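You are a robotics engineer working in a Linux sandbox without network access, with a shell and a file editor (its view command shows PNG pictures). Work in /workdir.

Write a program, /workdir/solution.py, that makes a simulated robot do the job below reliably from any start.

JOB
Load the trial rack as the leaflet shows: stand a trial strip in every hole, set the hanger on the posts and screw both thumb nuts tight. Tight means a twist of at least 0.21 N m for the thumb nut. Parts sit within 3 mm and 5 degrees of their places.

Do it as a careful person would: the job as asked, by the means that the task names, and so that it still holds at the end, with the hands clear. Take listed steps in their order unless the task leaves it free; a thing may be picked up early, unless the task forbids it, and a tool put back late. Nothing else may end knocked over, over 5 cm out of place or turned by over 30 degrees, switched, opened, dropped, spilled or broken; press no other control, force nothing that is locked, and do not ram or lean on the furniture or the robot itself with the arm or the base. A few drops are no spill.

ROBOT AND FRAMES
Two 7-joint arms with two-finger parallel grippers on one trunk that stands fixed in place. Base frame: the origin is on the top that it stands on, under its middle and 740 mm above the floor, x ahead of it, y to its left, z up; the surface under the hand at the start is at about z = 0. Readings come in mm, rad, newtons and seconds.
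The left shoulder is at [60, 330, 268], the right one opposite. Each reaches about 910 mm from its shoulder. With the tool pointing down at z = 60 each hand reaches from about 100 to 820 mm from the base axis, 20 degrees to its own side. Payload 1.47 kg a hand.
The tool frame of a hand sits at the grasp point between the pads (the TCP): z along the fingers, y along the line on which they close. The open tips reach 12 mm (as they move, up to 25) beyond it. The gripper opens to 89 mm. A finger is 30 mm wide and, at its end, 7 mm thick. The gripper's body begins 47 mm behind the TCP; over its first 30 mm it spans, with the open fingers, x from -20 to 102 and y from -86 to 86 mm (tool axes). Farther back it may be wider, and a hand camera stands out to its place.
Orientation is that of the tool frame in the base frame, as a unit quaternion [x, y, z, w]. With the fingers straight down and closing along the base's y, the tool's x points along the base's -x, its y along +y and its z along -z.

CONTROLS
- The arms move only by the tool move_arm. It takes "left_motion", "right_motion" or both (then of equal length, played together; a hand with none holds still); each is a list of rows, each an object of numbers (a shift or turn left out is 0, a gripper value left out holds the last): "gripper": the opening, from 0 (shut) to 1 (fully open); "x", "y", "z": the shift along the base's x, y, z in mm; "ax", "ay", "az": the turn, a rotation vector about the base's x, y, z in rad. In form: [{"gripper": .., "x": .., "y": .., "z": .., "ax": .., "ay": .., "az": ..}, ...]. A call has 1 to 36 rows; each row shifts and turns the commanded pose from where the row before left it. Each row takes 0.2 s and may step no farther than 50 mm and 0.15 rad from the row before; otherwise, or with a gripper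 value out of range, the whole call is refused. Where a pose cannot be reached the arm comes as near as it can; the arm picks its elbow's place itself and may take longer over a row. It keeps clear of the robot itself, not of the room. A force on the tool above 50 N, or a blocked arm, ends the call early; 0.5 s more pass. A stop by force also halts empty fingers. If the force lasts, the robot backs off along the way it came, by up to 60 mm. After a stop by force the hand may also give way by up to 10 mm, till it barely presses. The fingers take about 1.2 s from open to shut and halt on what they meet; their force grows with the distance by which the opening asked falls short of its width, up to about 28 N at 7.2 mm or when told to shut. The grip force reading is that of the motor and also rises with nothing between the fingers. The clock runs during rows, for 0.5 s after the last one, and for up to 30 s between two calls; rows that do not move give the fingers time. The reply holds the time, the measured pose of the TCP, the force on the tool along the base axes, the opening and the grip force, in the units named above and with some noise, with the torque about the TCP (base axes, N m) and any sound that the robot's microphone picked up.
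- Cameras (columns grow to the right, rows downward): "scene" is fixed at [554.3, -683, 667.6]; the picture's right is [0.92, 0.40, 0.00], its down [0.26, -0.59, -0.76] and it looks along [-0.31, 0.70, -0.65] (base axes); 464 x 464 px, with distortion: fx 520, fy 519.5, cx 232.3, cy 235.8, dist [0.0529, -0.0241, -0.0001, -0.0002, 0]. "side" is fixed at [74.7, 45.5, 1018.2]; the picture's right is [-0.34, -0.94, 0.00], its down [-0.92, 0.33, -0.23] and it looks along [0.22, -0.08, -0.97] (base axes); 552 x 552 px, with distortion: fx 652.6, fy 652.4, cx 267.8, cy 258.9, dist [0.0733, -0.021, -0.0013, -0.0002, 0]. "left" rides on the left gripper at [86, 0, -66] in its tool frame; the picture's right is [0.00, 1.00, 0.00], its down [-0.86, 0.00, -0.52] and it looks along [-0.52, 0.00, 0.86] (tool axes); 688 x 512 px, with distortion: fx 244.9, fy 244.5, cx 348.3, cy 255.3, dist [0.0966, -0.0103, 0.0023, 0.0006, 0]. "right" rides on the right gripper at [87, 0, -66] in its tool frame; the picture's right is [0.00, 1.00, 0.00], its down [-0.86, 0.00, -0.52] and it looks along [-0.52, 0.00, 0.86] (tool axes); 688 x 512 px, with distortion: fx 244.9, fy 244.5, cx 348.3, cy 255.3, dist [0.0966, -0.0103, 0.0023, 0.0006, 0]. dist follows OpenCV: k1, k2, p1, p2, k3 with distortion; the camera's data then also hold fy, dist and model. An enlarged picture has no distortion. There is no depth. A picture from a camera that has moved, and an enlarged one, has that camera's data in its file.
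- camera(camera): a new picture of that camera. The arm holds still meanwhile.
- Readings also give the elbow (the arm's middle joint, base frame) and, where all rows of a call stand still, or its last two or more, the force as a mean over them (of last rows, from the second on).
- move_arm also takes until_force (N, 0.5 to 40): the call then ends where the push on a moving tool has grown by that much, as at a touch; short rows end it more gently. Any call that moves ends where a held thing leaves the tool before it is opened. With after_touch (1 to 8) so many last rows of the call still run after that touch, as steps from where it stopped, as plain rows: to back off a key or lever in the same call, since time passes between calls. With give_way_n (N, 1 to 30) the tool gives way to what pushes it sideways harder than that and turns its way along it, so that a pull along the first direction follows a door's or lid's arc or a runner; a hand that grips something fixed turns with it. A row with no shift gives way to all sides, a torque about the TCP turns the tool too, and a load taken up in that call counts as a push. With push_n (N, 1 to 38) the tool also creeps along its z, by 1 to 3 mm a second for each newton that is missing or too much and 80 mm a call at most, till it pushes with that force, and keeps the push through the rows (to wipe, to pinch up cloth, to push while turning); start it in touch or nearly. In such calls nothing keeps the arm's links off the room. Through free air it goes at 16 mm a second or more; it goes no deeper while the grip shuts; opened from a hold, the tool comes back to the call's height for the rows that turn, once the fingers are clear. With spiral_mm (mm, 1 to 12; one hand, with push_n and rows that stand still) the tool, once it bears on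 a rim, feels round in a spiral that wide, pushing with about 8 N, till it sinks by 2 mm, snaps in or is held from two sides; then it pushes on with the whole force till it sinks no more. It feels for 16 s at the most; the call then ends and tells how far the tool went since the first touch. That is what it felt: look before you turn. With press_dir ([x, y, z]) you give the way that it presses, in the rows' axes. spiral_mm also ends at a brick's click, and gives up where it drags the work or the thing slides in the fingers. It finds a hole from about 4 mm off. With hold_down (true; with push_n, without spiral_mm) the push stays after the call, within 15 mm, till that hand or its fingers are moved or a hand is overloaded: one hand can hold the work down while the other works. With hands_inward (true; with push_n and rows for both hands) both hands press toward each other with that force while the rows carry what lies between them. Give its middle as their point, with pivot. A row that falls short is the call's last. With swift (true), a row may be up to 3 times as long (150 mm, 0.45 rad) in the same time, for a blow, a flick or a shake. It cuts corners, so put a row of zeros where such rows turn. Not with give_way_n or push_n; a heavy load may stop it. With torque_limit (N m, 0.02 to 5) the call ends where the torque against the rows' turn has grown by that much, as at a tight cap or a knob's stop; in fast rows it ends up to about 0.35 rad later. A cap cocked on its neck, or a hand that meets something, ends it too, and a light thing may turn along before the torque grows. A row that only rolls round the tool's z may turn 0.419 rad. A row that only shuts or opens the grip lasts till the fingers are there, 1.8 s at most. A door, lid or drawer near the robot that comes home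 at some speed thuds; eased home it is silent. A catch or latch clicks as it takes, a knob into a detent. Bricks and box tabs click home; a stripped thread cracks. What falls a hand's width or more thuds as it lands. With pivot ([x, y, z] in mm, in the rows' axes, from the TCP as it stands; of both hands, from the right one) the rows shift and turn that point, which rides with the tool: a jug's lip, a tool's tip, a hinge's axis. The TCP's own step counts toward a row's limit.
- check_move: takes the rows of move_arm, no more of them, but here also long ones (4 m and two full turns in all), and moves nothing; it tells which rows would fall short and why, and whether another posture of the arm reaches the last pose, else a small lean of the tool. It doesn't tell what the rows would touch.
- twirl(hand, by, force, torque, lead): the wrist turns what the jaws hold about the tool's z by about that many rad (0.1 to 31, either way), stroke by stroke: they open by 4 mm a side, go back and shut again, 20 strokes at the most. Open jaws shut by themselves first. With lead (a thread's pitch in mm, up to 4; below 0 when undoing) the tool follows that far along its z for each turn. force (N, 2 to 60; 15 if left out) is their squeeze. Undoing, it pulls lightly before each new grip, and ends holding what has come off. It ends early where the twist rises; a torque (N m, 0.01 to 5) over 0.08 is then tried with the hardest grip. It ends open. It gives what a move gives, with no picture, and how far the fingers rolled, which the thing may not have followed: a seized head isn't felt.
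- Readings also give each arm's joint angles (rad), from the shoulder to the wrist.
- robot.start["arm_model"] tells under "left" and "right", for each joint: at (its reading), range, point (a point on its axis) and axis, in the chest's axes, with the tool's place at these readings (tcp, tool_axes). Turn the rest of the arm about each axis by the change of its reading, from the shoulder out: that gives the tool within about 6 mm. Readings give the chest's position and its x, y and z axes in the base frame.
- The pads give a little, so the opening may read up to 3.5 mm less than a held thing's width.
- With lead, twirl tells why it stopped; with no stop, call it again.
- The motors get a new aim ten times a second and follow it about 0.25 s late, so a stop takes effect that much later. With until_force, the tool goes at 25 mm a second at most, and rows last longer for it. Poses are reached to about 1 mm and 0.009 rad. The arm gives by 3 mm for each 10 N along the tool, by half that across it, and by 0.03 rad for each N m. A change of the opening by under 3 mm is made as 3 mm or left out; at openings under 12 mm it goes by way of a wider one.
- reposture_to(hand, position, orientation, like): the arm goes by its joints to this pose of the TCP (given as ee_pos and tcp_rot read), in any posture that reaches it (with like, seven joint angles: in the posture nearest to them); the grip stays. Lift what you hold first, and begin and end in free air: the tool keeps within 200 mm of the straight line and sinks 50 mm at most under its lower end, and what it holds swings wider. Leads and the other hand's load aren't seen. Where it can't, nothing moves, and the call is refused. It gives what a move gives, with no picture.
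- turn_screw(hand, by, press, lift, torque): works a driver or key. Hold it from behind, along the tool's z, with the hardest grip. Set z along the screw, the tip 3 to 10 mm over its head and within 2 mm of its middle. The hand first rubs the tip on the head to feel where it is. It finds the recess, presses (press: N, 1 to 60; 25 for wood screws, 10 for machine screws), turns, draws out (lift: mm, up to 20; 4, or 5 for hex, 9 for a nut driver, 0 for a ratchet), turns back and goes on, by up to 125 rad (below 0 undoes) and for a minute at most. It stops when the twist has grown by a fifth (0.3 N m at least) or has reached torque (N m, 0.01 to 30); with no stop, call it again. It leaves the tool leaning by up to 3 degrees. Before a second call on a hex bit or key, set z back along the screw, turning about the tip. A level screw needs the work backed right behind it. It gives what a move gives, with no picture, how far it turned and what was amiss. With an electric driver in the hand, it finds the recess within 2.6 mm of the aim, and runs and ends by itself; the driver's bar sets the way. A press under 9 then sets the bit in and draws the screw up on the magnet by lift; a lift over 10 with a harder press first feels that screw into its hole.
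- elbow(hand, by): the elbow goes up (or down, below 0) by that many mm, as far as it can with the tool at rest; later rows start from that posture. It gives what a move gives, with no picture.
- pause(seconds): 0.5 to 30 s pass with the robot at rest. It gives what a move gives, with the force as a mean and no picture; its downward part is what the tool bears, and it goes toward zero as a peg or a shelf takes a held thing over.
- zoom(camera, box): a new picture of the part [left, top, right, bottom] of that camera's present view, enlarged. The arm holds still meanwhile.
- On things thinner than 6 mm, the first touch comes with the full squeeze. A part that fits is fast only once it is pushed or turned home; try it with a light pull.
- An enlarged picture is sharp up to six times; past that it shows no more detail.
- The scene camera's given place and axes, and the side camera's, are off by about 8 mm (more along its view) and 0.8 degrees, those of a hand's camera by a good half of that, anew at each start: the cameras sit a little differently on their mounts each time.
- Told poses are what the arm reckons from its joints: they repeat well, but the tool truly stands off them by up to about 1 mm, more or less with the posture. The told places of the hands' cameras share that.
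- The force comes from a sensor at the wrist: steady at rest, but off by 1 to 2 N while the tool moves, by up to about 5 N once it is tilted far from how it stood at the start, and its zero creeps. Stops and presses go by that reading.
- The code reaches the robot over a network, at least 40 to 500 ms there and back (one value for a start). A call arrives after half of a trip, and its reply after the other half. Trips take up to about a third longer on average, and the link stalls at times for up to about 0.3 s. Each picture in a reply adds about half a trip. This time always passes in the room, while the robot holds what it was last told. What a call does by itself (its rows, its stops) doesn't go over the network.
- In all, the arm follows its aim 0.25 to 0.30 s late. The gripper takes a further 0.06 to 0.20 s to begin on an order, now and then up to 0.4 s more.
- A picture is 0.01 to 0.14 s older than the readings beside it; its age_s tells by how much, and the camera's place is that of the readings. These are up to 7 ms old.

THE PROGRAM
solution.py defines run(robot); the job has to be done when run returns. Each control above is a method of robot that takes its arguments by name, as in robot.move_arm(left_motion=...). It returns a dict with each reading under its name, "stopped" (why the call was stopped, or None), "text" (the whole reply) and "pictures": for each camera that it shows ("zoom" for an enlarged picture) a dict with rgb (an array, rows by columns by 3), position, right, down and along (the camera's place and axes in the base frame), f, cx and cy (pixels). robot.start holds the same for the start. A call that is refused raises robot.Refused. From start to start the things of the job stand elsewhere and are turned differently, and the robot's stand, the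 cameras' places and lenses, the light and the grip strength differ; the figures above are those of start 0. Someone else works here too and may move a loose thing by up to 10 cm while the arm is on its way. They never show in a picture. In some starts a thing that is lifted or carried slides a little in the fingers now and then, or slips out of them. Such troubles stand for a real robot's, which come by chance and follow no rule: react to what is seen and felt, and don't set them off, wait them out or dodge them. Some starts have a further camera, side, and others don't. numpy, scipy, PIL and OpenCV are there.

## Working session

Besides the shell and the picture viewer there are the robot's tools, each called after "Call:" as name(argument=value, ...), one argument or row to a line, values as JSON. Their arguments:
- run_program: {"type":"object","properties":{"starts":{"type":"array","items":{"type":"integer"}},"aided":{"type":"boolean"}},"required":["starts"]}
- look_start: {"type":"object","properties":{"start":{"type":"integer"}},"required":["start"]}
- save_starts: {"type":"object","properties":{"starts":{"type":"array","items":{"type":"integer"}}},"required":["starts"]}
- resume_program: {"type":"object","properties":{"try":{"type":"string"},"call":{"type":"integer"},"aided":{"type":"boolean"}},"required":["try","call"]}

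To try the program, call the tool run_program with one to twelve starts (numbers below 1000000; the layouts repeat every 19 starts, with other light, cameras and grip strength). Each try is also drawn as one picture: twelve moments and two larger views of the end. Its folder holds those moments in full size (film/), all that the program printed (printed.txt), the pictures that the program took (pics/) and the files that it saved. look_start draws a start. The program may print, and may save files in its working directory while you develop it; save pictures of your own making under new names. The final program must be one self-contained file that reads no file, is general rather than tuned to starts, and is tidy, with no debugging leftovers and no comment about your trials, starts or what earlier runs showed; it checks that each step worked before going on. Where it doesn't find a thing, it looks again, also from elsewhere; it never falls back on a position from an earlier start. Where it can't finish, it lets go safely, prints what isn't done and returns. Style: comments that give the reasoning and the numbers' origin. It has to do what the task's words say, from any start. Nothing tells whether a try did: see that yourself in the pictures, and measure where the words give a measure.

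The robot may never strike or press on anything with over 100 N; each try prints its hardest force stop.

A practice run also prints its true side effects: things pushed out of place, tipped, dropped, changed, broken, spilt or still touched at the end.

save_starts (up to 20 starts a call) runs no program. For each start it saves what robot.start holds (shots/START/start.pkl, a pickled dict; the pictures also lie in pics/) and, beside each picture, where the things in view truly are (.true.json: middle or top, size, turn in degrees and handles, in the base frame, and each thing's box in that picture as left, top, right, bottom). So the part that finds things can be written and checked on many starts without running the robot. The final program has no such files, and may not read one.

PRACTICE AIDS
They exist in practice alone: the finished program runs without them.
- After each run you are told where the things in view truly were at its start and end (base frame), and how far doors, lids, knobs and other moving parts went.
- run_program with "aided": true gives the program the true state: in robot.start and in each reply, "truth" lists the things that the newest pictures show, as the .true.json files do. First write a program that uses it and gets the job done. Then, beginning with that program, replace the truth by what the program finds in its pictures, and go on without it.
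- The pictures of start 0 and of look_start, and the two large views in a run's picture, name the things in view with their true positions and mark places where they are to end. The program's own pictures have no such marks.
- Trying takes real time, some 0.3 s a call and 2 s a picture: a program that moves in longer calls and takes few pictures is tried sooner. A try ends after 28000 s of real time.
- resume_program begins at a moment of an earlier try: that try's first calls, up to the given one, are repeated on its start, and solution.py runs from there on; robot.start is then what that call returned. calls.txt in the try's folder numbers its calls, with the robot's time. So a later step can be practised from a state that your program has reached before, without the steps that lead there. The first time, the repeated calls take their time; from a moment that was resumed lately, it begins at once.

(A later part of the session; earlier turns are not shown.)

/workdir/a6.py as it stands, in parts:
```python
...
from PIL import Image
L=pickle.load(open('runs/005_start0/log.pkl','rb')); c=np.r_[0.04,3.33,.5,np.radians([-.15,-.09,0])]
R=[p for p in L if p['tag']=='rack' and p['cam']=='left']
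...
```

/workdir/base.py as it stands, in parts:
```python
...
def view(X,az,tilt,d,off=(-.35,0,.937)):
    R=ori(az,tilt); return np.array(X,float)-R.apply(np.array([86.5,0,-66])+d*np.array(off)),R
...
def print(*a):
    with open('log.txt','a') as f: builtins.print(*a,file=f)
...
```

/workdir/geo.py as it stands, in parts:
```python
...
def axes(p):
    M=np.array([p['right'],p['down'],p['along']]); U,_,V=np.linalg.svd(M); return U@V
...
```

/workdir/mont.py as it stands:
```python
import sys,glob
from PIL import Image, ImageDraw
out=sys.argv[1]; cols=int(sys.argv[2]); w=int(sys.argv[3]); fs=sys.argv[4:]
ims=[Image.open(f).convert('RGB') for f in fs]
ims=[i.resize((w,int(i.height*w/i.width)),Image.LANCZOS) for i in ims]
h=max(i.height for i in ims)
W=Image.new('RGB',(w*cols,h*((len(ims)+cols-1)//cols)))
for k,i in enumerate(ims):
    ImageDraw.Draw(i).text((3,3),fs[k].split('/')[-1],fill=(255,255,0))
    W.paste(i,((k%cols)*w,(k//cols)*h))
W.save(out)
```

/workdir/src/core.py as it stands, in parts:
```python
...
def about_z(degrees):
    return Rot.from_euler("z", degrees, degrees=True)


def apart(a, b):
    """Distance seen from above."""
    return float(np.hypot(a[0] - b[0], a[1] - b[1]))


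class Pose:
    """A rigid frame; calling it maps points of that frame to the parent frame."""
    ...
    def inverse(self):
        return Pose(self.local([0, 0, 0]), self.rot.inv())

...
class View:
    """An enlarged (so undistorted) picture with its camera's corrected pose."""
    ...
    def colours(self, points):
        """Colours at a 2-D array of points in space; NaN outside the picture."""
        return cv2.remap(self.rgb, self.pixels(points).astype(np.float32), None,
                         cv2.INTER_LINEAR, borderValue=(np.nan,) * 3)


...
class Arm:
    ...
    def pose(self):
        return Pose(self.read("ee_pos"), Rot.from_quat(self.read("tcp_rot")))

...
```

Call:
run_program(
  starts=[20,21,28,30,32,35,44,48],
  aided=true,
)

```text
start 20: the program ran to its end; ended at 153 s after 91 calls; force stops 0; side effects: none; picture: runs/017_start20/film.png
truly, at the start (base frame, mm): trial strip middle [198.0, 214.0, 14.0], turned -91.0 degrees; trial strip middle [232.0, 211.0, 14.0], turned -90.0 degrees; trial strip middle [266.0, 212.0, 14.0], turned -89.0 degrees; trial strip middle [300.0, 218.0, 14.0], turned -85.0 degrees; trial strip middle [342.0, 217.0, 14.0], turned -86.0 degrees; trial strip middle [368.0, 211.0, 14.0], turned -89.0 degrees; trial strip middle [402.0, 220.0, 14.0], turned -85.0 degrees; trial strip middle [220.0, -259.0, 14.0], turned -90.0 degrees; trial strip middle [249.0, -258.0, 14.0], turned -93.0 degrees; trial strip middle [283.0, -255.0, 14.0], turned -89.0 degrees; trial strip middle [317.0, -253.0, 14.0], turned -95.0 degrees; trial strip middle [351.0, -253.0, 14.0], turned -95.0 degrees; trial strip middle [385.0, -253.0, 14.0], turned -90.0 degrees; rack hanger middle [169.0, -38.0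, 66.0], turned -88.0 degrees; thumb nut middle [148.0, 144.0, 7.0], turned 66.0 degrees; thumb nut middle [109.0, -233.0, 7.0], turned 107.0 degrees
truly, at the end (base frame, mm): trial strip middle [198.0, 214.0, 14.0], turned -91.0 degrees; trial strip middle [232.0, 211.0, 14.0], turned -90.0 degrees; trial strip middle [266.0, 212.0, 14.0], turned -89.0 degrees; trial strip middle [300.0, 218.0, 14.0], turned -85.0 degrees; trial strip middle [342.0, 217.0, 14.0], turned -86.0 degrees; trial strip middle [368.0, 211.0, 14.0], turned -89.0 degrees; trial strip middle [402.0, 220.0, 14.0], turned -85.0 degrees; trial strip middle [220.0, -259.0, 14.0], turned -90.0 degrees; trial strip middle [249.0, -258.0, 14.0], turned -93.0 degrees; trial strip middle [283.0, -255.0, 14.0], turned -89.0 degrees; trial strip middle [317.0, -253.0, 14.0], turned -95.0 degrees; trial strip middle [351.0, -253.0, 14.0], turned -95.0 degrees; trial strip middle [385.0, -253.0, 14.0], turned -90.0 degrees; rack hanger middle [169.0, -38.0, 66.0], turned -88.0 degrees; thumb nut middle [148.0, 144.0, 7.0], turned 66.0 degrees; thumb nut middle [109.0, -233.0, 7.0], turned 107.0 degrees
152.9 187.0679967403412 27

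start 21: the program ran to its end; ended at 132 s after 91 calls; force stops 0; side effects: none; picture: runs/017_start21/film.png
truly, at the start (base frame, mm): trial strip middle [201.0, 216.0, 14.0], turned -88.0 degrees; trial strip middle [228.0, 211.0, 14.0], turned -88.0 degrees; trial strip middle [263.0, 214.0, 14.0], turned -91.0 degrees; trial strip middle [300.0, 217.0, 14.0], turned -83.0 degrees; trial strip middle [334.0, 217.0, 14.0], turned -87.0 degrees; trial strip middle [368.0, 211.0, 14.0], turned -89.0 degrees; trial strip middle [402.0, 220.0, 14.0], turned -85.0 degrees; trial strip middle [205.0, -261.0, 14.0], turned -98.0 degrees; trial strip middle [246.0, -254.0, 14.0], turned -97.0 degrees; trial strip middle [283.0, -255.0, 14.0], turned -89.0 degrees; trial strip middle [312.0, -254.0, 14.0], turned -92.0 degrees; trial strip middle [352.0, -254.0, 14.0], turned -91.0 degrees; trial strip middle [385.0, -253.0, 14.0], turned -90.0 degrees; rack hanger middle [204.0, -51.0, 66.0], turned 86.0 degrees; thumb nut middle [234.0, 103.0, 7.0], turned -36.0 degrees; thumb nut middle [112.0, -82.0, 7.0], turned -27.0 degrees
truly, at the end (base frame, mm): trial strip middle [201.0, 216.0, 14.0], turned -88.0 degrees; trial strip middle [228.0, 211.0, 14.0], turned -88.0 degrees; trial strip middle [263.0, 214.0, 14.0], turned -91.0 degrees; trial strip middle [300.0, 217.0, 14.0], turned -83.0 degrees; trial strip middle [334.0, 217.0, 14.0], turned -87.0 degrees; trial strip middle [368.0, 211.0, 14.0], turned -89.0 degrees; trial strip middle [402.0, 220.0, 14.0], turned -85.0 degrees; trial strip middle [205.0, -261.0, 14.0], turned -98.0 degrees; trial strip middle [246.0, -254.0, 14.0], turned -97.0 degrees; trial strip middle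 [283.0, -255.0, 14.0], turned -89.0 degrees; trial strip middle [312.0, -254.0, 14.0], turned -92.0 degrees; trial strip middle [352.0, -254.0, 14.0], turned -91.0 degrees; trial strip middle [385.0, -253.0, 14.0], turned -90.0 degrees; rack hanger middle [204.0, -51.0, 66.0], turned 86.0 degrees; thumb nut middle [234.0, 103.0, 7.0], turned -36.0 degrees; thumb nut middle [112.0, -82.0, 7.0], turned -27.0 degrees
132.0 172.79715490341187 27

start 28: the program ran to its end; ended at 144 s after 91 calls; force stops 0; side effects: none; picture: runs/017_start28/film.png
truly, at the start (base frame, mm): trial strip middle [248.0, 214.0, 14.0], turned -91.0 degrees; trial strip middle [278.0, 210.0, 14.0], turned -96.0 degrees; trial strip middle [317.0, 216.0, 14.0], turned -92.0 degrees; trial strip middle [350.0, 218.0, 14.0], turned -85.0 degrees; trial strip middle [392.0, 216.0, 14.0], turned -83.0 degrees; trial strip middle [418.0, 211.0, 14.0], turned -89.0 degrees; trial strip middle [452.0, 220.0, 14.0], turned -85.0 degrees; trial strip middle [252.0, -261.0, 14.0], turned -90.0 degrees; trial strip middle [299.0, -258.0, 14.0], turned -93.0 degrees; trial strip middle [333.0, -255.0, 14.0], turned -89.0 degrees; trial strip middle [367.0, -253.0, 14.0], turned -95.0 degrees; trial strip middle [401.0, -253.0, 14.0], turned -95.0 degrees; trial strip middle [435.0, -253.0, 14.0], turned -90.0 degrees; rack hanger middle [113.0, -135.0, 66.0], turned -162.0 degrees; thumb nut middle [599.0, 234.0, 7.0], turned 142.0 degrees; thumb nut middle [460.0, -119.0, 7.0], turned 26.0 degrees
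truly, at the end (base frame, mm): trial strip middle [248.0, 214.0, 14.0], turned -91.0 degrees; trial strip middle [278.0, 210.0, 14.0], turned -96.0 degrees; trial strip middle [317.0, 216.0, 14.0], turned -92.0 degrees; trial strip middle [350.0, 218.0, 14.0], turned -85.0 degrees; trial strip middle [392.0, 216.0, 14.0], turned -83.0 degrees; trial strip middle [418.0, 211.0, 14.0], turned -89.0 degrees; trial strip middle [452.0, 220.0, 14.0], turned -85.0 degrees; trial strip middle [252.0, -261.0, 14.0], turned -90.0 degrees; trial strip middle [299.0, -258.0, 14.0], turned -93.0 degrees; trial strip middle [333.0, -255.0, 14.0], turned -89.0 degrees; trial strip middle [367.0, -253.0, 14.0], turned -95.0 degrees; trial strip middle [401.0, -253.0, 14.0], turned -95.0 degrees; trial strip middle [435.0, -253.0, 14.0], turned -90.0 degrees; rack hanger middle [113.0, -135.0, 66.0], turned -162.0 degrees; thumb nut middle [599.0, 234.0, 7.0], turned 142.0 degrees; thumb nut middle [460.0, -119.0, 7.0], turned 26.0 degrees
143.8 173.76654410362244 27

start 30: the program ran to its end; ended at 164 s after 91 calls; force stops 0; side effects: none; picture: runs/017_start30/film.png
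truly, at the start (base frame, mm): trial strip middle [198.0, 214.0, 14.0], turned -91.0 degrees; trial strip middle [232.0, 211.0, 14.0], turned -90.0 degrees; trial strip middle [266.0, 212.0, 14.0], turned -89.0 degrees; trial strip middle [300.0, 218.0, 14.0], turned -85.0 degrees; trial strip middle [334.0, 217.0, 14.0], turned -87.0 degrees; trial strip middle [368.0, 211.0, 14.0], turned -89.0 degrees; trial strip middle [402.0, 220.0, 14.0], turned -85.0 degrees; trial strip middle [215.0, -258.0, 14.0], turned -93.0 degrees; trial strip middle [256.0, -255.0, 14.0], turned -94.0 degrees; trial strip middle [283.0, -255.0, 14.0], turned -89.0 degrees; trial strip middle [311.0, -255.0, 14.0], turned -92.0 degrees; trial strip middle [351.0, -253.0, 14.0], turned -95.0 degrees; trial strip middle [400.0, -256.0, 14.0], turned -87.0 degrees; rack hanger middle [158.0, 11.0, 66.0], turned -93.0 degrees; thumb nut middle [129.0, 209.0, 7.0], turned 160.0 degrees; thumb nut middle [40.0, -147.0, 7.0], turned 57.0 degrees
truly, at the end (base frame, mm): trial strip middle [198.0, 214.0, 14.0], turned -91.0 degrees; trial strip middle [232.0, 211.0, 14.0], turned -90.0 degrees; trial strip middle [266.0, 212.0, 14.0], turned -89.0 degrees; trial strip middle [300.0, 218.0, 14.0], turned -85.0 degrees; trial strip middle [334.0, 217.0, 14.0], turned -87.0 degrees; trial strip middle [368.0, 211.0, 14.0], turned -89.0 degrees; trial strip middle [402.0, 220.0, 14.0], turned -85.0 degrees; trial strip middle [215.0, -258.0, 14.0], turned -93.0 degrees; trial strip middle [256.0, -255.0, 14.0], turned -94.0 degrees; trial strip middle [283.0, -255.0, 14.0], turned -89.0 degrees; trial strip middle [311.0, -255.0, 14.0], turned -92.0 degrees; trial strip middle [351.0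, -253.0, 14.0], turned -95.0 degrees; trial strip middle [400.0, -256.0, 14.0], turned -87.0 degrees; rack hanger middle [158.0, 11.0, 66.0], turned -93.0 degrees; thumb nut middle [129.0, 209.0, 7.0], turned 160.0 degrees; thumb nut middle [40.0, -147.0, 7.0], turned 57.0 degrees
164.1 188.4962546825409 27

start 32: the program ran to its end; ended at 144 s after 91 calls; force stops 0; side effects: none; picture: runs/017_start32/film.png
truly, at the start (base frame, mm): trial strip middle [198.0, 114.0, 14.0], turned -91.0 degrees; trial strip middle [232.0, 111.0, 14.0], turned -90.0 degrees; trial strip middle [266.0, 112.0, 14.0], turned -89.0 degrees; trial strip middle [300.0, 118.0, 14.0], turned -85.0 degrees; trial strip middle [335.0, 117.0, 14.0], turned -89.0 degrees; trial strip middle [368.0, 111.0, 14.0], turned -89.0 degrees; trial strip middle [402.0, 120.0, 14.0], turned -85.0 degrees; trial strip middle [215.0, -358.0, 14.0], turned -93.0 degrees; trial strip middle [249.0, -358.0, 14.0], turned -93.0 degrees; trial strip middle [287.0, -353.0, 14.0], turned -89.0 degrees; trial strip middle [317.0, -353.0, 14.0], turned -95.0 degrees; trial strip middle [351.0, -353.0, 14.0], turned -95.0 degrees; trial strip middle [385.0, -353.0, 14.0], turned -90.0 degrees; rack hanger middle [131.0, -179.0, 66.0], turned -95.0 degrees; thumb nut middle [169.0, 10.0, 7.0], turned 76.0 degrees; thumb nut middle [392.0, -218.0, 7.0], turned -73.0 degrees
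truly, at the end (base frame, mm): trial strip middle [198.0, 114.0, 14.0], turned -91.0 degrees; trial strip middle [232.0, 111.0, 14.0], turned -90.0 degrees; trial strip middle [266.0, 112.0, 14.0], turned -89.0 degrees; trial strip middle [300.0, 118.0, 14.0], turned -85.0 degrees; trial strip middle [335.0, 117.0, 14.0], turned -89.0 degrees; trial strip middle [368.0, 111.0, 14.0], turned -89.0 degrees; trial strip middle [402.0, 120.0, 14.0], turned -85.0 degrees; trial strip middle [215.0, -358.0, 14.0], turned -93.0 degrees; trial strip middle [249.0, -358.0, 14.0], turned -93.0 degrees; trial strip middle [287.0, -353.0, 14.0], turned -89.0 degrees; trial strip middle [317.0, -353.0, 14.0], turned -95.0 degrees; trial strip middle [351.0, -353.0, 14.0], turned -95.0 degrees; trial strip middle [385.0, -353.0, 14.0], turned -90.0 degrees; rack hanger middle [131.0, -179.0, 66.0], turned -95.0 degrees; thumb nut middle [169.0, 10.0, 7.0], turned 76.0 degrees; thumb nut middle [392.0, -218.0, 7.0], turned -73.0 degrees
144.0 173.70631384849548 27

start 35: the program ran to its end; ended at 122 s after 91 calls; force stops 0; side effects: none; picture: runs/017_start35/film.png
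truly, at the start (base frame, mm): trial strip middle [147.0, 113.0, 14.0], turned -91.0 degrees; trial strip middle [182.0, 111.0, 14.0], turned -90.0 degrees; trial strip middle [216.0, 112.0, 14.0], turned -89.0 degrees; trial strip middle [250.0, 118.0, 14.0], turned -85.0 degrees; trial strip middle [284.0, 117.0, 14.0], turned -87.0 degrees; trial strip middle [318.0, 111.0, 14.0], turned -89.0 degrees; trial strip middle [352.0, 120.0, 14.0], turned -85.0 degrees; trial strip middle [170.0, -359.0, 14.0], turned -92.0 degrees; trial strip middle [199.0, -358.0, 14.0], turned -93.0 degrees; trial strip middle [238.0, -355.0, 14.0], turned -84.0 degrees; trial strip middle [267.0, -353.0, 14.0], turned -95.0 degrees; trial strip middle [301.0, -353.0, 14.0], turned -95.0 degrees; trial strip middle [355.0, -353.0, 14.0], turned -83.0 degrees; rack hanger middle [140.0, -55.0, 66.0], turned -90.0 degrees; thumb nut middle [69.0, -217.0, 7.0], turned 76.0 degrees; thumb nut middle [377.0, -177.0, 7.0], turned -99.0 degrees
truly, at the end (base frame, mm): trial strip middle [147.0, 113.0, 14.0], turned -91.0 degrees; trial strip middle [182.0, 111.0, 14.0], turned -90.0 degrees; trial strip middle [216.0, 112.0, 14.0], turned -89.0 degrees; trial strip middle [250.0, 118.0, 14.0], turned -85.0 degrees; trial strip middle [284.0, 117.0, 14.0], turned -87.0 degrees; trial strip middle [318.0, 111.0, 14.0], turned -89.0 degrees; trial strip middle [352.0, 120.0, 14.0], turned -85.0 degrees; trial strip middle [170.0, -359.0, 14.0], turned -92.0 degrees; trial strip middle [199.0, -358.0, 14.0], turned -93.0 degrees; trial strip middle [238.0, -355.0, 14.0], turned -84.0 degrees; trial strip middle [267.0, -353.0, 14.0], turned -95.0 degrees; trial strip middle [301.0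, -353.0, 14.0], turned -95.0 degrees; trial strip middle [355.0, -353.0, 14.0], turned -83.0 degrees; rack hanger middle [140.0, -55.0, 66.0], turned -90.0 degrees; thumb nut middle [69.0, -217.0, 7.0], turned 76.0 degrees; thumb nut middle [377.0, -177.0, 7.0], turned -99.0 degrees
122.0 164.96204829216003 27

start 44: the program ran to its end; ended at 139 s after 91 calls; force stops 0; side effects: none; picture: runs/017_start44/film.png
truly, at the start (base frame, mm): trial strip middle [256.0, 165.0, 14.0], turned -94.0 degrees; trial strip middle [291.0, 157.0, 14.0], turned -89.0 degrees; trial strip middle [316.0, 162.0, 14.0], turned -89.0 degrees; trial strip middle [355.0, 164.0, 14.0], turned -88.0 degrees; trial strip middle [384.0, 166.0, 14.0], turned -87.0 degrees; trial strip middle [418.0, 161.0, 14.0], turned -89.0 degrees; trial strip middle [452.0, 170.0, 14.0], turned -85.0 degrees; trial strip middle [251.0, -312.0, 14.0], turned -95.0 degrees; trial strip middle [299.0, -308.0, 14.0], turned -93.0 degrees; trial strip middle [333.0, -305.0, 14.0], turned -89.0 degrees; trial strip middle [367.0, -303.0, 14.0], turned -95.0 degrees; trial strip middle [401.0, -303.0, 14.0], turned -95.0 degrees; trial strip middle [435.0, -303.0, 14.0], turned -90.0 degrees; rack hanger middle [230.0, -100.0, 66.0], turned -89.0 degrees; thumb nut middle [259.0, 41.0, 7.0], turned 20.0 degrees; thumb nut middle [159.0, -91.0, 7.0], turned 71.0 degrees
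truly, at the end (base frame, mm): trial strip middle [256.0, 165.0, 14.0], turned -94.0 degrees; trial strip middle [291.0, 157.0, 14.0], turned -89.0 degrees; trial strip middle [316.0, 162.0, 14.0], turned -89.0 degrees; trial strip middle [355.0, 164.0, 14.0], turned -88.0 degrees; trial strip middle [384.0, 166.0, 14.0], turned -87.0 degrees; trial strip middle [418.0, 161.0, 14.0], turned -89.0 degrees; trial strip middle [452.0, 170.0, 14.0], turned -85.0 degrees; trial strip middle [251.0, -312.0, 14.0], turned -95.0 degrees; trial strip middle [299.0, -308.0, 14.0], turned -93.0 degrees; trial strip middle [333.0, -305.0, 14.0], turned -89.0 degrees; trial strip middle [367.0, -303.0, 14.0], turned -95.0 degrees; trial strip middle [401.0, -303.0, 14.0], turned -95.0 degrees; trial strip middle [435.0, -303.0, 14.0], turned -90.0 degrees; rack hanger middle [230.0, -100.0, 66.0], turned -89.0 degrees; thumb nut middle [259.0, 41.0, 7.0], turned 20.0 degrees; thumb nut middle [159.0, -91.0, 7.0], turned 71.0 degrees
139.2 176.8835859298706 27

start 48: the program ran to its end; ended at 120 s after 91 calls; force stops 0; side effects: none; picture: runs/017_start48/film.png
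truly, at the start (base frame, mm): trial strip middle [248.0, 314.0, 14.0], turned -91.0 degrees; trial strip middle [282.0, 311.0, 14.0], turned -90.0 degrees; trial strip middle [316.0, 312.0, 14.0], turned -89.0 degrees; trial strip middle [350.0, 318.0, 14.0], turned -85.0 degrees; trial strip middle [384.0, 317.0, 14.0], turned -87.0 degrees; trial strip middle [417.0, 309.0, 14.0], turned -88.0 degrees; trial strip middle [452.0, 320.0, 14.0], turned -85.0 degrees; trial strip middle [249.0, -160.0, 14.0], turned -100.0 degrees; trial strip middle [299.0, -158.0, 14.0], turned -93.0 degrees; trial strip middle [333.0, -155.0, 14.0], turned -89.0 degrees; trial strip middle [367.0, -153.0, 14.0], turned -95.0 degrees; trial strip middle [401.0, -153.0, 14.0], turned -95.0 degrees; trial strip middle [435.0, -153.0, 14.0], turned -90.0 degrees; rack hanger middle [205.0, 54.0, 66.0], turned 64.0 degrees; thumb nut middle [377.0, 428.0, 7.0], turned 70.0 degrees; thumb nut middle [462.0, 87.0, 7.0], turned -5.0 degrees
truly, at the end (base frame, mm): trial strip middle [248.0, 314.0, 14.0], turned -91.0 degrees; trial strip middle [282.0, 311.0, 14.0], turned -90.0 degrees; trial strip middle [316.0, 312.0, 14.0], turned -89.0 degrees; trial strip middle [350.0, 318.0, 14.0], turned -85.0 degrees; trial strip middle [384.0, 317.0, 14.0], turned -87.0 degrees; trial strip middle [417.0, 309.0, 14.0], turned -88.0 degrees; trial strip middle [452.0, 320.0, 14.0], turned -85.0 degrees; trial strip middle [249.0, -160.0, 14.0], turned -100.0 degrees; trial strip middle [299.0, -158.0, 14.0], turned -93.0 degrees; trial strip middle [333.0, -155.0, 14.0], turned -89.0 degrees; trial strip middle [367.0, -153.0, 14.0], turned -95.0 degrees; trial strip middle [401.0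, -153.0, 14.0], turned -95.0 degrees; trial strip middle [435.0, -153.0, 14.0], turned -90.0 degrees; rack hanger middle [205.0, 54.0, 66.0], turned 64.0 degrees; thumb nut middle [377.0, 428.0, 7.0], turned 70.0 degrees; thumb nut middle [462.0, 87.0, 7.0], turned -5.0 degrees
120.2 155.6050305366516 27
```

```bash
cd /workdir; python3 mont.py v/m1.png 4 400 $(ls runs/016_start19/pics/*zoom.png | sed -n '1,5p;6,10p;11,12p;16,17p;25,27p' | head -16)
```

```text
(no output)
```

View /workdir/v/m1.png

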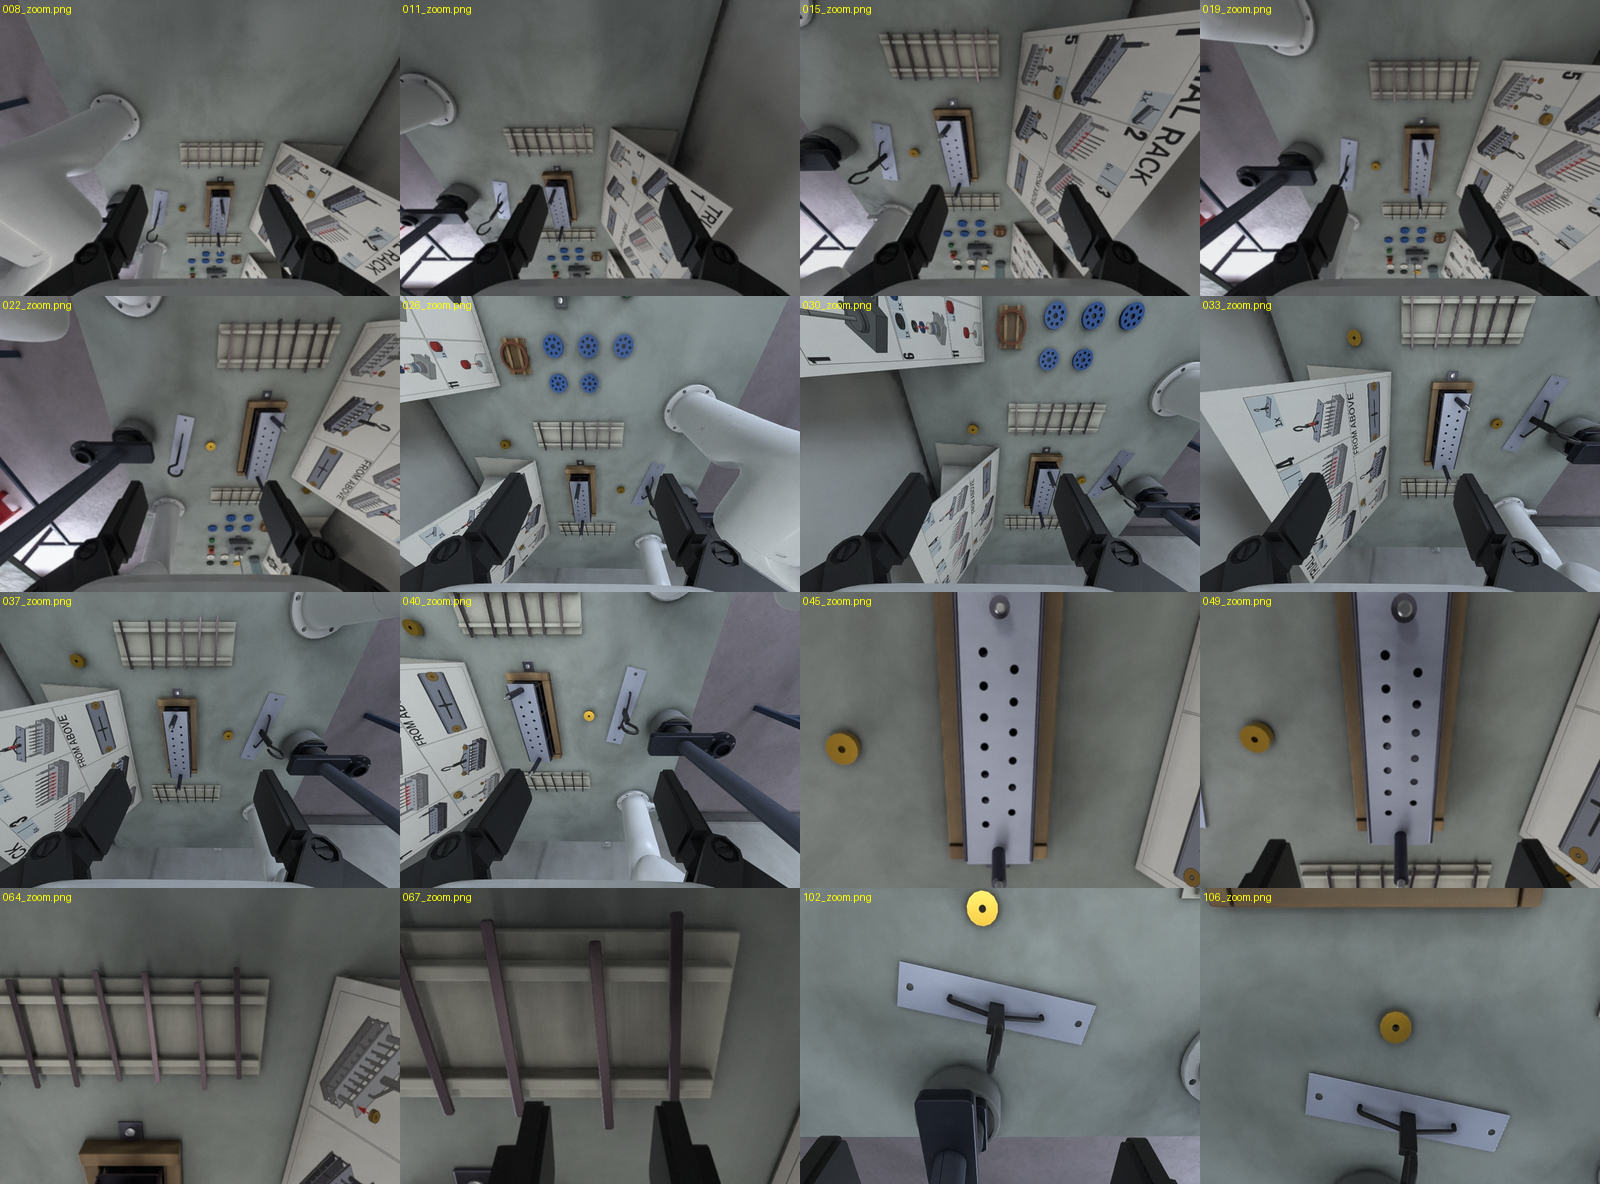

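```bash
cd /workdir/src && cat > ds.py <<'E'
import glob,pickle,os
from core import *
np.set_printoptions(precision=2,suppress=True,linewidth=170)
I=Pose([0,0,0])
def load(pat='../runs/01[67]_start*'):
    for d in sorted(glob.glob(pat)):
        L,T=pickle.load(open(d+'/log.pkl','rb'))[:2]; yield int(d.split('start')[1]),L,T
def tile(ims,cols,out):
    h=max(i.shape[0] for i in ims); w=max(i.shape[1] for i in ims); rows=-(-len(ims)//cols)
    W=np.zeros((rows*h,cols*w,3),np.uint8)
    for k,i in enumerate(ims):
        i=np.nan_to_num(i).clip(0,255).astype(np.uint8); i=i if i.ndim==3 else np.dstack([i]*3)
        W[k//cols*h:k//cols*h+i.shape[0],k%cols*w:k%cols*w+i.shape[1]]=i
    cv2.imwrite(out,W[...,::-1])
def patch(v,pose,hx,hy,res):
    x,y=np.meshgrid(np.arange(-hx,hx,res),np.arange(hy,-hy,-res)); return v.colours(pose(np.dstack([x,y,0*x])))
E
cat > b1.py <<'E'
from ds import *
ims=[]
for s,L,T in load():
    for p in [p for p in L if p['tag']=='strip'][::2]+[p for p in L if p['tag']=='rack hanger']+[p for p in L if p['tag']=='thumb nut'][:1]+[p for p in L if p['tag']=='cal'][2::5]:
        ims.append(cv2.resize(p['rgb'],None,fx=.36,fy=.36,interpolation=cv2.INTER_AREA))
tile(ims[6:],6,'../v/m1.png')
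E
python3 b1.py
```

```text
(no output)
```

View /workdir/v/m1.png

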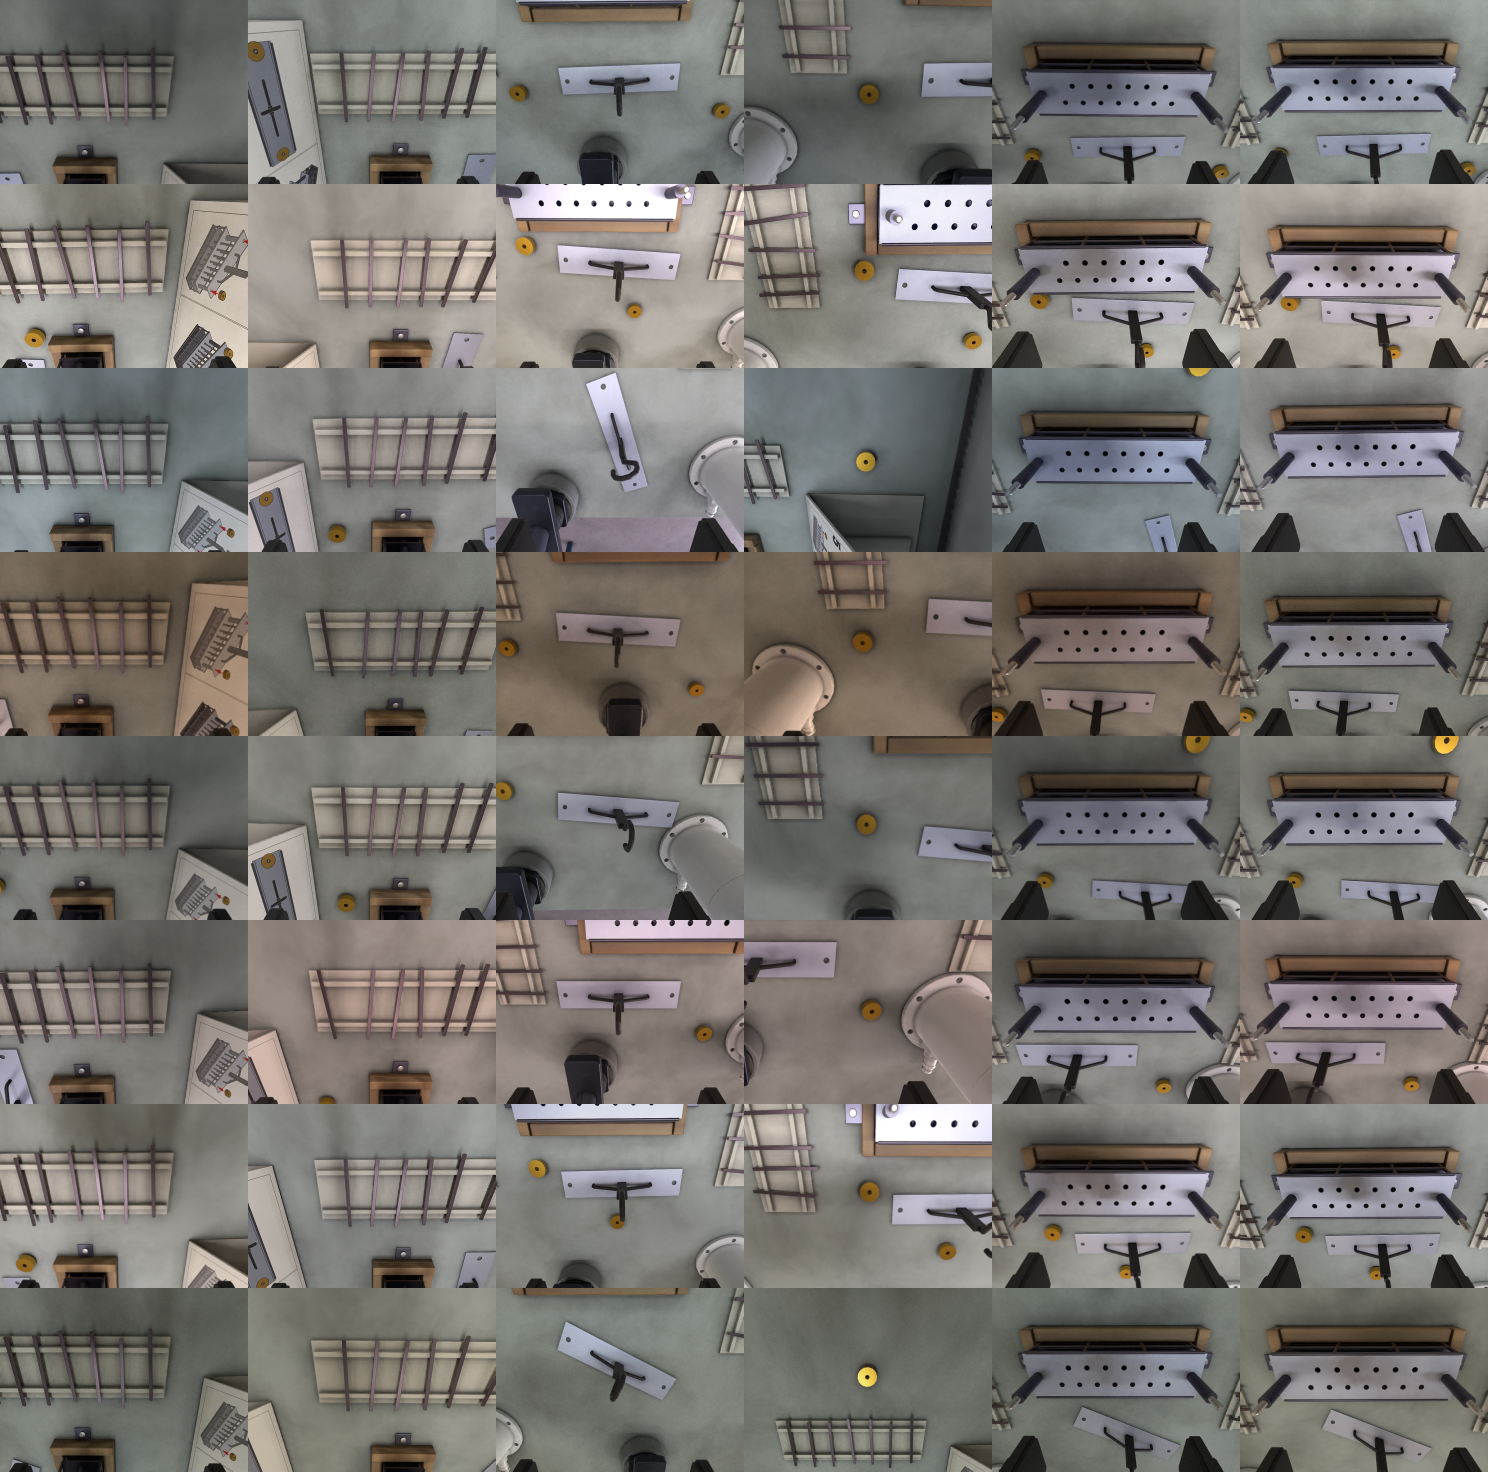

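```bash
cd /workdir/src && cat > b2.py <<'E'
from ds import *
import time
PURPLE=(.5,-1,.5); BLUE=(0,-1,1); YELLOW=(.5,.5,-1); DARK=(-1/3,)*3
HOLES=np.array([[11,22*(i-2.5),0] for i in range(6)]+[[-11,22*(i-3),0] for i in range(7)])
def spot(view,tint,box,pairs,turns,res,centre,radius,least):
    image=np.log(view.rgb+8)@np.array(tint,np.float32)
    pairs=np.round(np.array(pairs,float)/res).astype(int); m=np.abs(pairs).max(); n=int(radius/res); size=2*(n+m)+1
    K=np.array([[view.focal,0,view.centre[0]],[0,view.focal,view.centre[1]],[0,0,1]]); found=[]; fill=float(np.median(image))
    for turn in turns:
        F=Pose(centre,about_z(turn)); G=view.pose.inverse()*F
        H=K@np.c_[G.axes[0]*res,G.axes[1]*res,G([-(n+m)*res]*2+[0])]
        top=cv2.warpPerspective(image,H,(size,size),flags=cv2.INTER_LINEAR|cv2.WARP_INVERSE_MAP,borderValue=fill)
        top=cv2.blur(top,tuple(int(b/res)//2*2+1 for b in box))
        cut=lambda x,y:top[m+y:size-m+y,m+x:size-m+x]
        score=np.min([cut(*a)-cut(*b) for a,b in pairs],axis=0)
        for r,c in np.argwhere((score>least)&(score==cv2.dilate(score,np.ones((9,9))))):
            found.append((score[r,c],F([(c-n)*res,(r-n)*res,0]),turn))
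    out=[]
    for s,p,t in sorted(found,key=lambda f:-f[0]):
        if apart(p,centre)<radius and all(apart(p,q.at)>15 for _,q in out): out.append((s,Pose(p,about_z(t))))
    return out
ring=lambda r,n:[(r*np.cos(a),r*np.sin(a)) for a in np.arange(n)*2*np.pi/n]
TP={'trial strip':(PURPLE,(21,3),[((x,0),(x,y)) for x in(-32,-11,11,32) for y in(-7,7)]+[((32,0),(59,0)),((-32,0),(-59,0))],np.arange(0,180,3),1,15,.01),
'rack hanger':(BLUE,(30,10),[((x,y),(x,y*2)) for x in(-85,85) for y in(-16,16)]+[((s*87,y),(s*123,y)) for s in(1,-1) for y in(-16,16)],np.arange(0,180,4),2,3,.02),
'thumb nut':(YELLOW,(5,5),list(zip(ring(9.5,8),ring(22,8))),[0],1,14,.1),
'rack':(DARK,(3,3),[((x,y),(x,y+s)) for x,y,_ in HOLES for s in(-11,11)],np.arange(-30,30,1.5),1,60,.05)}
if __name__=='__main__':
  for s,L,T in load():
    S=np.array([t['centre'] for t in T if t['name']=='trial strip']); l=S[S[:,1]>S[:,1].mean()]
    T=T+[dict(name='rack',centre=[(l[:,0].min()+l[:,0].max())/2+4,l[:,1].mean()-234,60])]
    for name,tp in TP.items():
        P=np.array([t['centre'] for t in T if t['name']==name]); best=np.zeros((len(P),10)); F=[]; t0=time.time()
        for k,p in enumerate(L[:10]):
            if name=='trial strip' and k%5 not in(0,3): continue
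            v=View(p,I)
            for sc,q in spot(v,*tp[:5],[v.pose.at[0],v.pose.at[1]-np.sign(v.pose.at[1])*110,tp[5]],280,tp[6]):
                d=np.linalg.norm(P[:,:2]-q.at[:2],axis=1)
                if d.min()<12: best[d.argmin(),k]=sc
                else: F.append((round(float(sc),3),k,q.at[:2].astype(int).tolist(),int(d.min())))
        b=np.sort(best,1)[:,::-1]
        print(s,name,'true',(b[:,0] if len(P)>2 else b[:,:4]).round(3).tolist(),'false',sorted(F)[::-1][:3],'%.1fs'%(time.time()-t0))
E
python3 b2.py
```

```text
19 trial strip true [0.087, 0.057, 0.076, 0.077, 0.069, 0.061, 0.064, 0.03, 0.096, 0.093, 0.025, 0.05, 0.091] false [(0.089, 3, [282, 196], 14), (0.069, 5, [303, -269], 12), (0.037, 3, [356, 59], 158)] 2.0s
19 rack hanger true [[0.132, 0.116, 0.037, 0.0]] false [(0.276, 6, [317, -440], 438), (0.274, 6, [311, -478], 471), (0.255, 5, [319, -438], 438)] 0.9s
19 thumb nut true [[0.989, 0.959, 0.957, 0.918], [1.049, 0.965, 0.0, 0.0]] false [(0.194, 2, [615, 130], 357), (0.146, 8, [568, -131], 93), (0.12, 2, [392, -151], 193)] 0.1s
19 rack true [[1.535, 1.271, 1.054, 0.533]] false [(0.061, 4, [355, -6], 13)] 5.2s
20 trial strip true [0.087, 0.092, 0.093, 0.091, 0.079, 0.083, 0.072, 0.095, 0.092, 0.091, 0.085, 0.081, 0.086] false [(0.039, 3, [344, 203], 14), (0.033, 3, [197, 198], 15), (0.032, 8, [285, -240], 14)] 1.8s
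20 rack hanger true [[0.12, 0.116, 0.103, 0.102]] false [(0.293, 6, [268, -431], 406), (0.271, 5, [267, -431], 405), (0.235, 5, [268, -469], 442)] 0.9s
20 thumb nut true [[1.028, 0.993, 0.813, 0.791], [1.038, 1.005, 0.882, 0.0]] false [(0.145, 7, [337, 100], 194), (0.105, 9, [350, -124], 265), (0.101, 8, [485, -312], 384)] 0.1s
20 rack true [[1.1, 1.092, 0.97, 0.763]] false [(0.052, 9, [309, -43], 24)] 5.6s
21 trial strip true [0.111, 0.108, 0.091, 0.09, 0.104, 0.099, 0.092, 0.092, 0.092, 0.095, 0.097, 0.092, 0.093] false [(0.104, 3, [393, 230], 13), (0.104, 3, [253, 224], 13), (0.088, 0, [360, 220], 12)] 2.3s
21 rack hanger true [[0.097, 0.089, 0.083, 0.033]] false [(0.284, 6, [267, -428], 382), (0.228, 5, [268, -466], 420), (0.225, 5, [269, -428], 383)] 1.0s
21 thumb nut true [[0.901, 0.841, 0.764, 0.0], [0.974, 0.958, 0.918, 0.0]] false [(0.984, 2, [221, 108], 13), (0.728, 3, [571, 176], 345), (0.565, 3, [226, 114], 13)] 0.1s
21 rack true [[2.408, 2.043, 1.205, 1.198]] false [(0.063, 9, [309, -38], 20), (0.052, 4, [299, 12], 31)] 5.6s
28 trial strip true [0.096, 0.071, 0.096, 0.089, 0.09, 0.088, 0.095, 0.099, 0.014, 0.095, 0.089, 0.088, 0.096] false [(0.032, 8, [364, -271], 18), (0.031, 0, [243, 194], 19), (0.028, 3, [348, 200], 17)] 1.9s
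28 rack hanger true [[0.117, 0.109, 0.106, 0.049]] false [(0.293, 6, [313, -437], 362), (0.242, 5, [313, -435], 361), (0.233, 6, [311, -474], 393)] 0.9s
28 thumb nut true [[1.059, 0.986, 0.0, 0.0], [1.003, 0.957, 0.871, 0.839]] false [(0.229, 8, [556, -214], 135), (0.163, 2, [587, 37], 196), (0.155, 2, [383, -146], 81)] 0.1s
28 rack true [[1.356, 1.321, 1.199, 0.634]] false [] 5.2s
30 trial strip true [0.071, 0.093, 0.042, 0.093, 0.043, 0.066, 0.071, 0.097, 0.105, 0.097, 0.102, 0.06, 0.085] false [(0.096, 8, [360, -242], 14), (0.051, 5, [408, -246], 12), (0.03, 5, [316, -101], 153)] 1.9s
30 rack hanger true [[0.107, 0.106, 0.1, 0.0]] false [(0.289, 6, [276, -426], 452), (0.271, 5, [272, -426], 452), (0.241, 6, [273, -463], 488)] 1.1s
30 thumb nut true [[1.049, 0.988, 0.856, 0.0], [0.78, 0.0, 0.0, 0.0]] false [(1.079, 8, [53, -141], 14), (1.066, 9, [51, -140], 13), (0.147, 9, [280, 103], 184)] 0.1s
30 rack true [[1.364, 1.214, 0.448, 0.443]] false [(0.967, 7, [317, -16], 13), (0.074, 9, [314, -38], 21)] 5.7s
32 trial strip true [0.061, 0.075, 0.086, 0.081, 0.072, 0.063, 0.03, 0.012, 0.098, 0.023, 0.093, 0.087, 0.09] false [(0.04, 0, [380, 552], 432), (0.039, 0, [230, 123], 12), (0.038, 0, [203, 551], 437)] 1.8s
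32 rack hanger true [[0.115, 0.109, 0.095, 0.026]] false [(0.046, 6, [278, -262], 169), (0.045, 2, [527, -127], 399), (0.042, 2, [286, 18], 251)] 0.9s
32 thumb nut true [[0.966, 0.938, 0.921, 0.832], [1.034, 1.026, 0.957, 0.93]] false [(0.185, 7, [335, -7], 167), (0.115, 8, [491, -335], 154), (0.108, 9, [273, -6], 105)] 0.1s
32 rack true [[2.268, 1.89, 1.87, 1.233]] false [] 5.3s
35 trial strip true [0.063, 0.086, 0.092, 0.094, 0.096, 0.09, 0.082, 0.019, 0.092, 0.016, 0.033, 0.088, 0.021] false [(0.037, 0, [351, 549], 429), (0.037, 0, [182, 550], 438), (0.036, 8, [251, 105], 12)] 1.7s
35 rack hanger true [[0.114, 0.114, 0.108, 0.042]] false [(0.051, 8, [200, -147], 110), (0.051, 5, [201, -136], 102), (0.051, 3, [189, -100], 67)] 0.8s
35 thumb nut true [[1.065, 1.021, 0.944, 0.0], [1.05, 1.002, 0.906, 0.9]] false [(0.143, 8, [292, -6], 189), (0.111, 7, [281, -7], 194)] 0.1s
35 rack true [[1.659, 1.529, 1.332, 0.477]] false [] 5.0s
44 trial strip true [0.088, 0.088, 0.088, 0.087, 0.072, 0.018, 0.015, 0.088, 0.094, 0.093, 0.101, 0.104, 0.101] false [(0.051, 0, [318, 174], 12), (0.049, 0, [259, 177], 13), (0.037, 5, [352, -163], 140)] 1.8s
44 rack hanger true [[0.102, 0.092, 0.084, 0.078]] false [(0.232, 5, [313, -478], 387), (0.184, 5, [313, -517], 425), (0.065, 2, [300, -69], 77)] 1.0s
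44 thumb nut true [[1.017, 0.957, 0.947, 0.926], [1.043, 0.786, 0.778, 0.767]] false [(0.208, 7, [606, 59], 348), (0.19, 7, [381, 46], 122), (0.155, 9, [320, 48], 61)] 0.1s
44 rack true [[2.119, 2.096, 1.837, 0.495]] false [(0.056, 4, [357, -44], 25), (0.053, 8, [351, -89], 20)] 5.2s
48 trial strip true [0.089, 0.093, 0.075, 0.087, 0.078, 0.071, 0.049, 0.09, 0.097, 0.093, 0.079, 0.075, 0.071] false [(0.041, 8, [331, -167], 12), (0.034, 3, [362, -84], 69), (0.031, 8, [366, -136], 16)] 1.8s
48 rack hanger true [[0.129, 0.104, 0.102, 0.1]] false [(0.35, 6, [306, -331], 398), (0.286, 6, [303, -370], 435), (0.28, 5, [313, -368], 435)] 1.0s
48 thumb nut true [[1.045, 0.991, 0.0, 0.0], [1.045, 1.026, 1.012, 0.846]] false [(0.407, 2, [623, 216], 207), (0.326, 5, [232, -541], 668), (0.133, 8, [475, -327], 414)] 0.1s
48 rack true [[1.796, 1.735, 0.994, 0.566]] false [] 5.1s
```

```bash
cd /workdir/src && cat > b3.py <<'E'
from b2 import *
ims=[]
for s,L,T in load():
    if s not in(35,44,19): continue
    S=np.array([t['centre'] for t in T if t['name']=='trial strip']); l=S[(S[:,1]>S[:,1].mean())==(s==44)]
    c=l.mean(0); c[2]=15
    st=[p for p in L if p['tag']=='strip']
    for p in([L[0],L[3],st[0]] if s==44 else [L[5],L[8],st[2]]):
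        im=patch(View(p,I),Pose(c),130,65,.55); f=np.log(im+8)@np.array(PURPLE); f-=np.nanmedian(f)
        ims.append(np.vstack([im*1.3,np.dstack([100+f*1200]*3)]))
tile(ims,3,'../v/m1.png')
E
python3 b3.py
```

```text
(no output)
```

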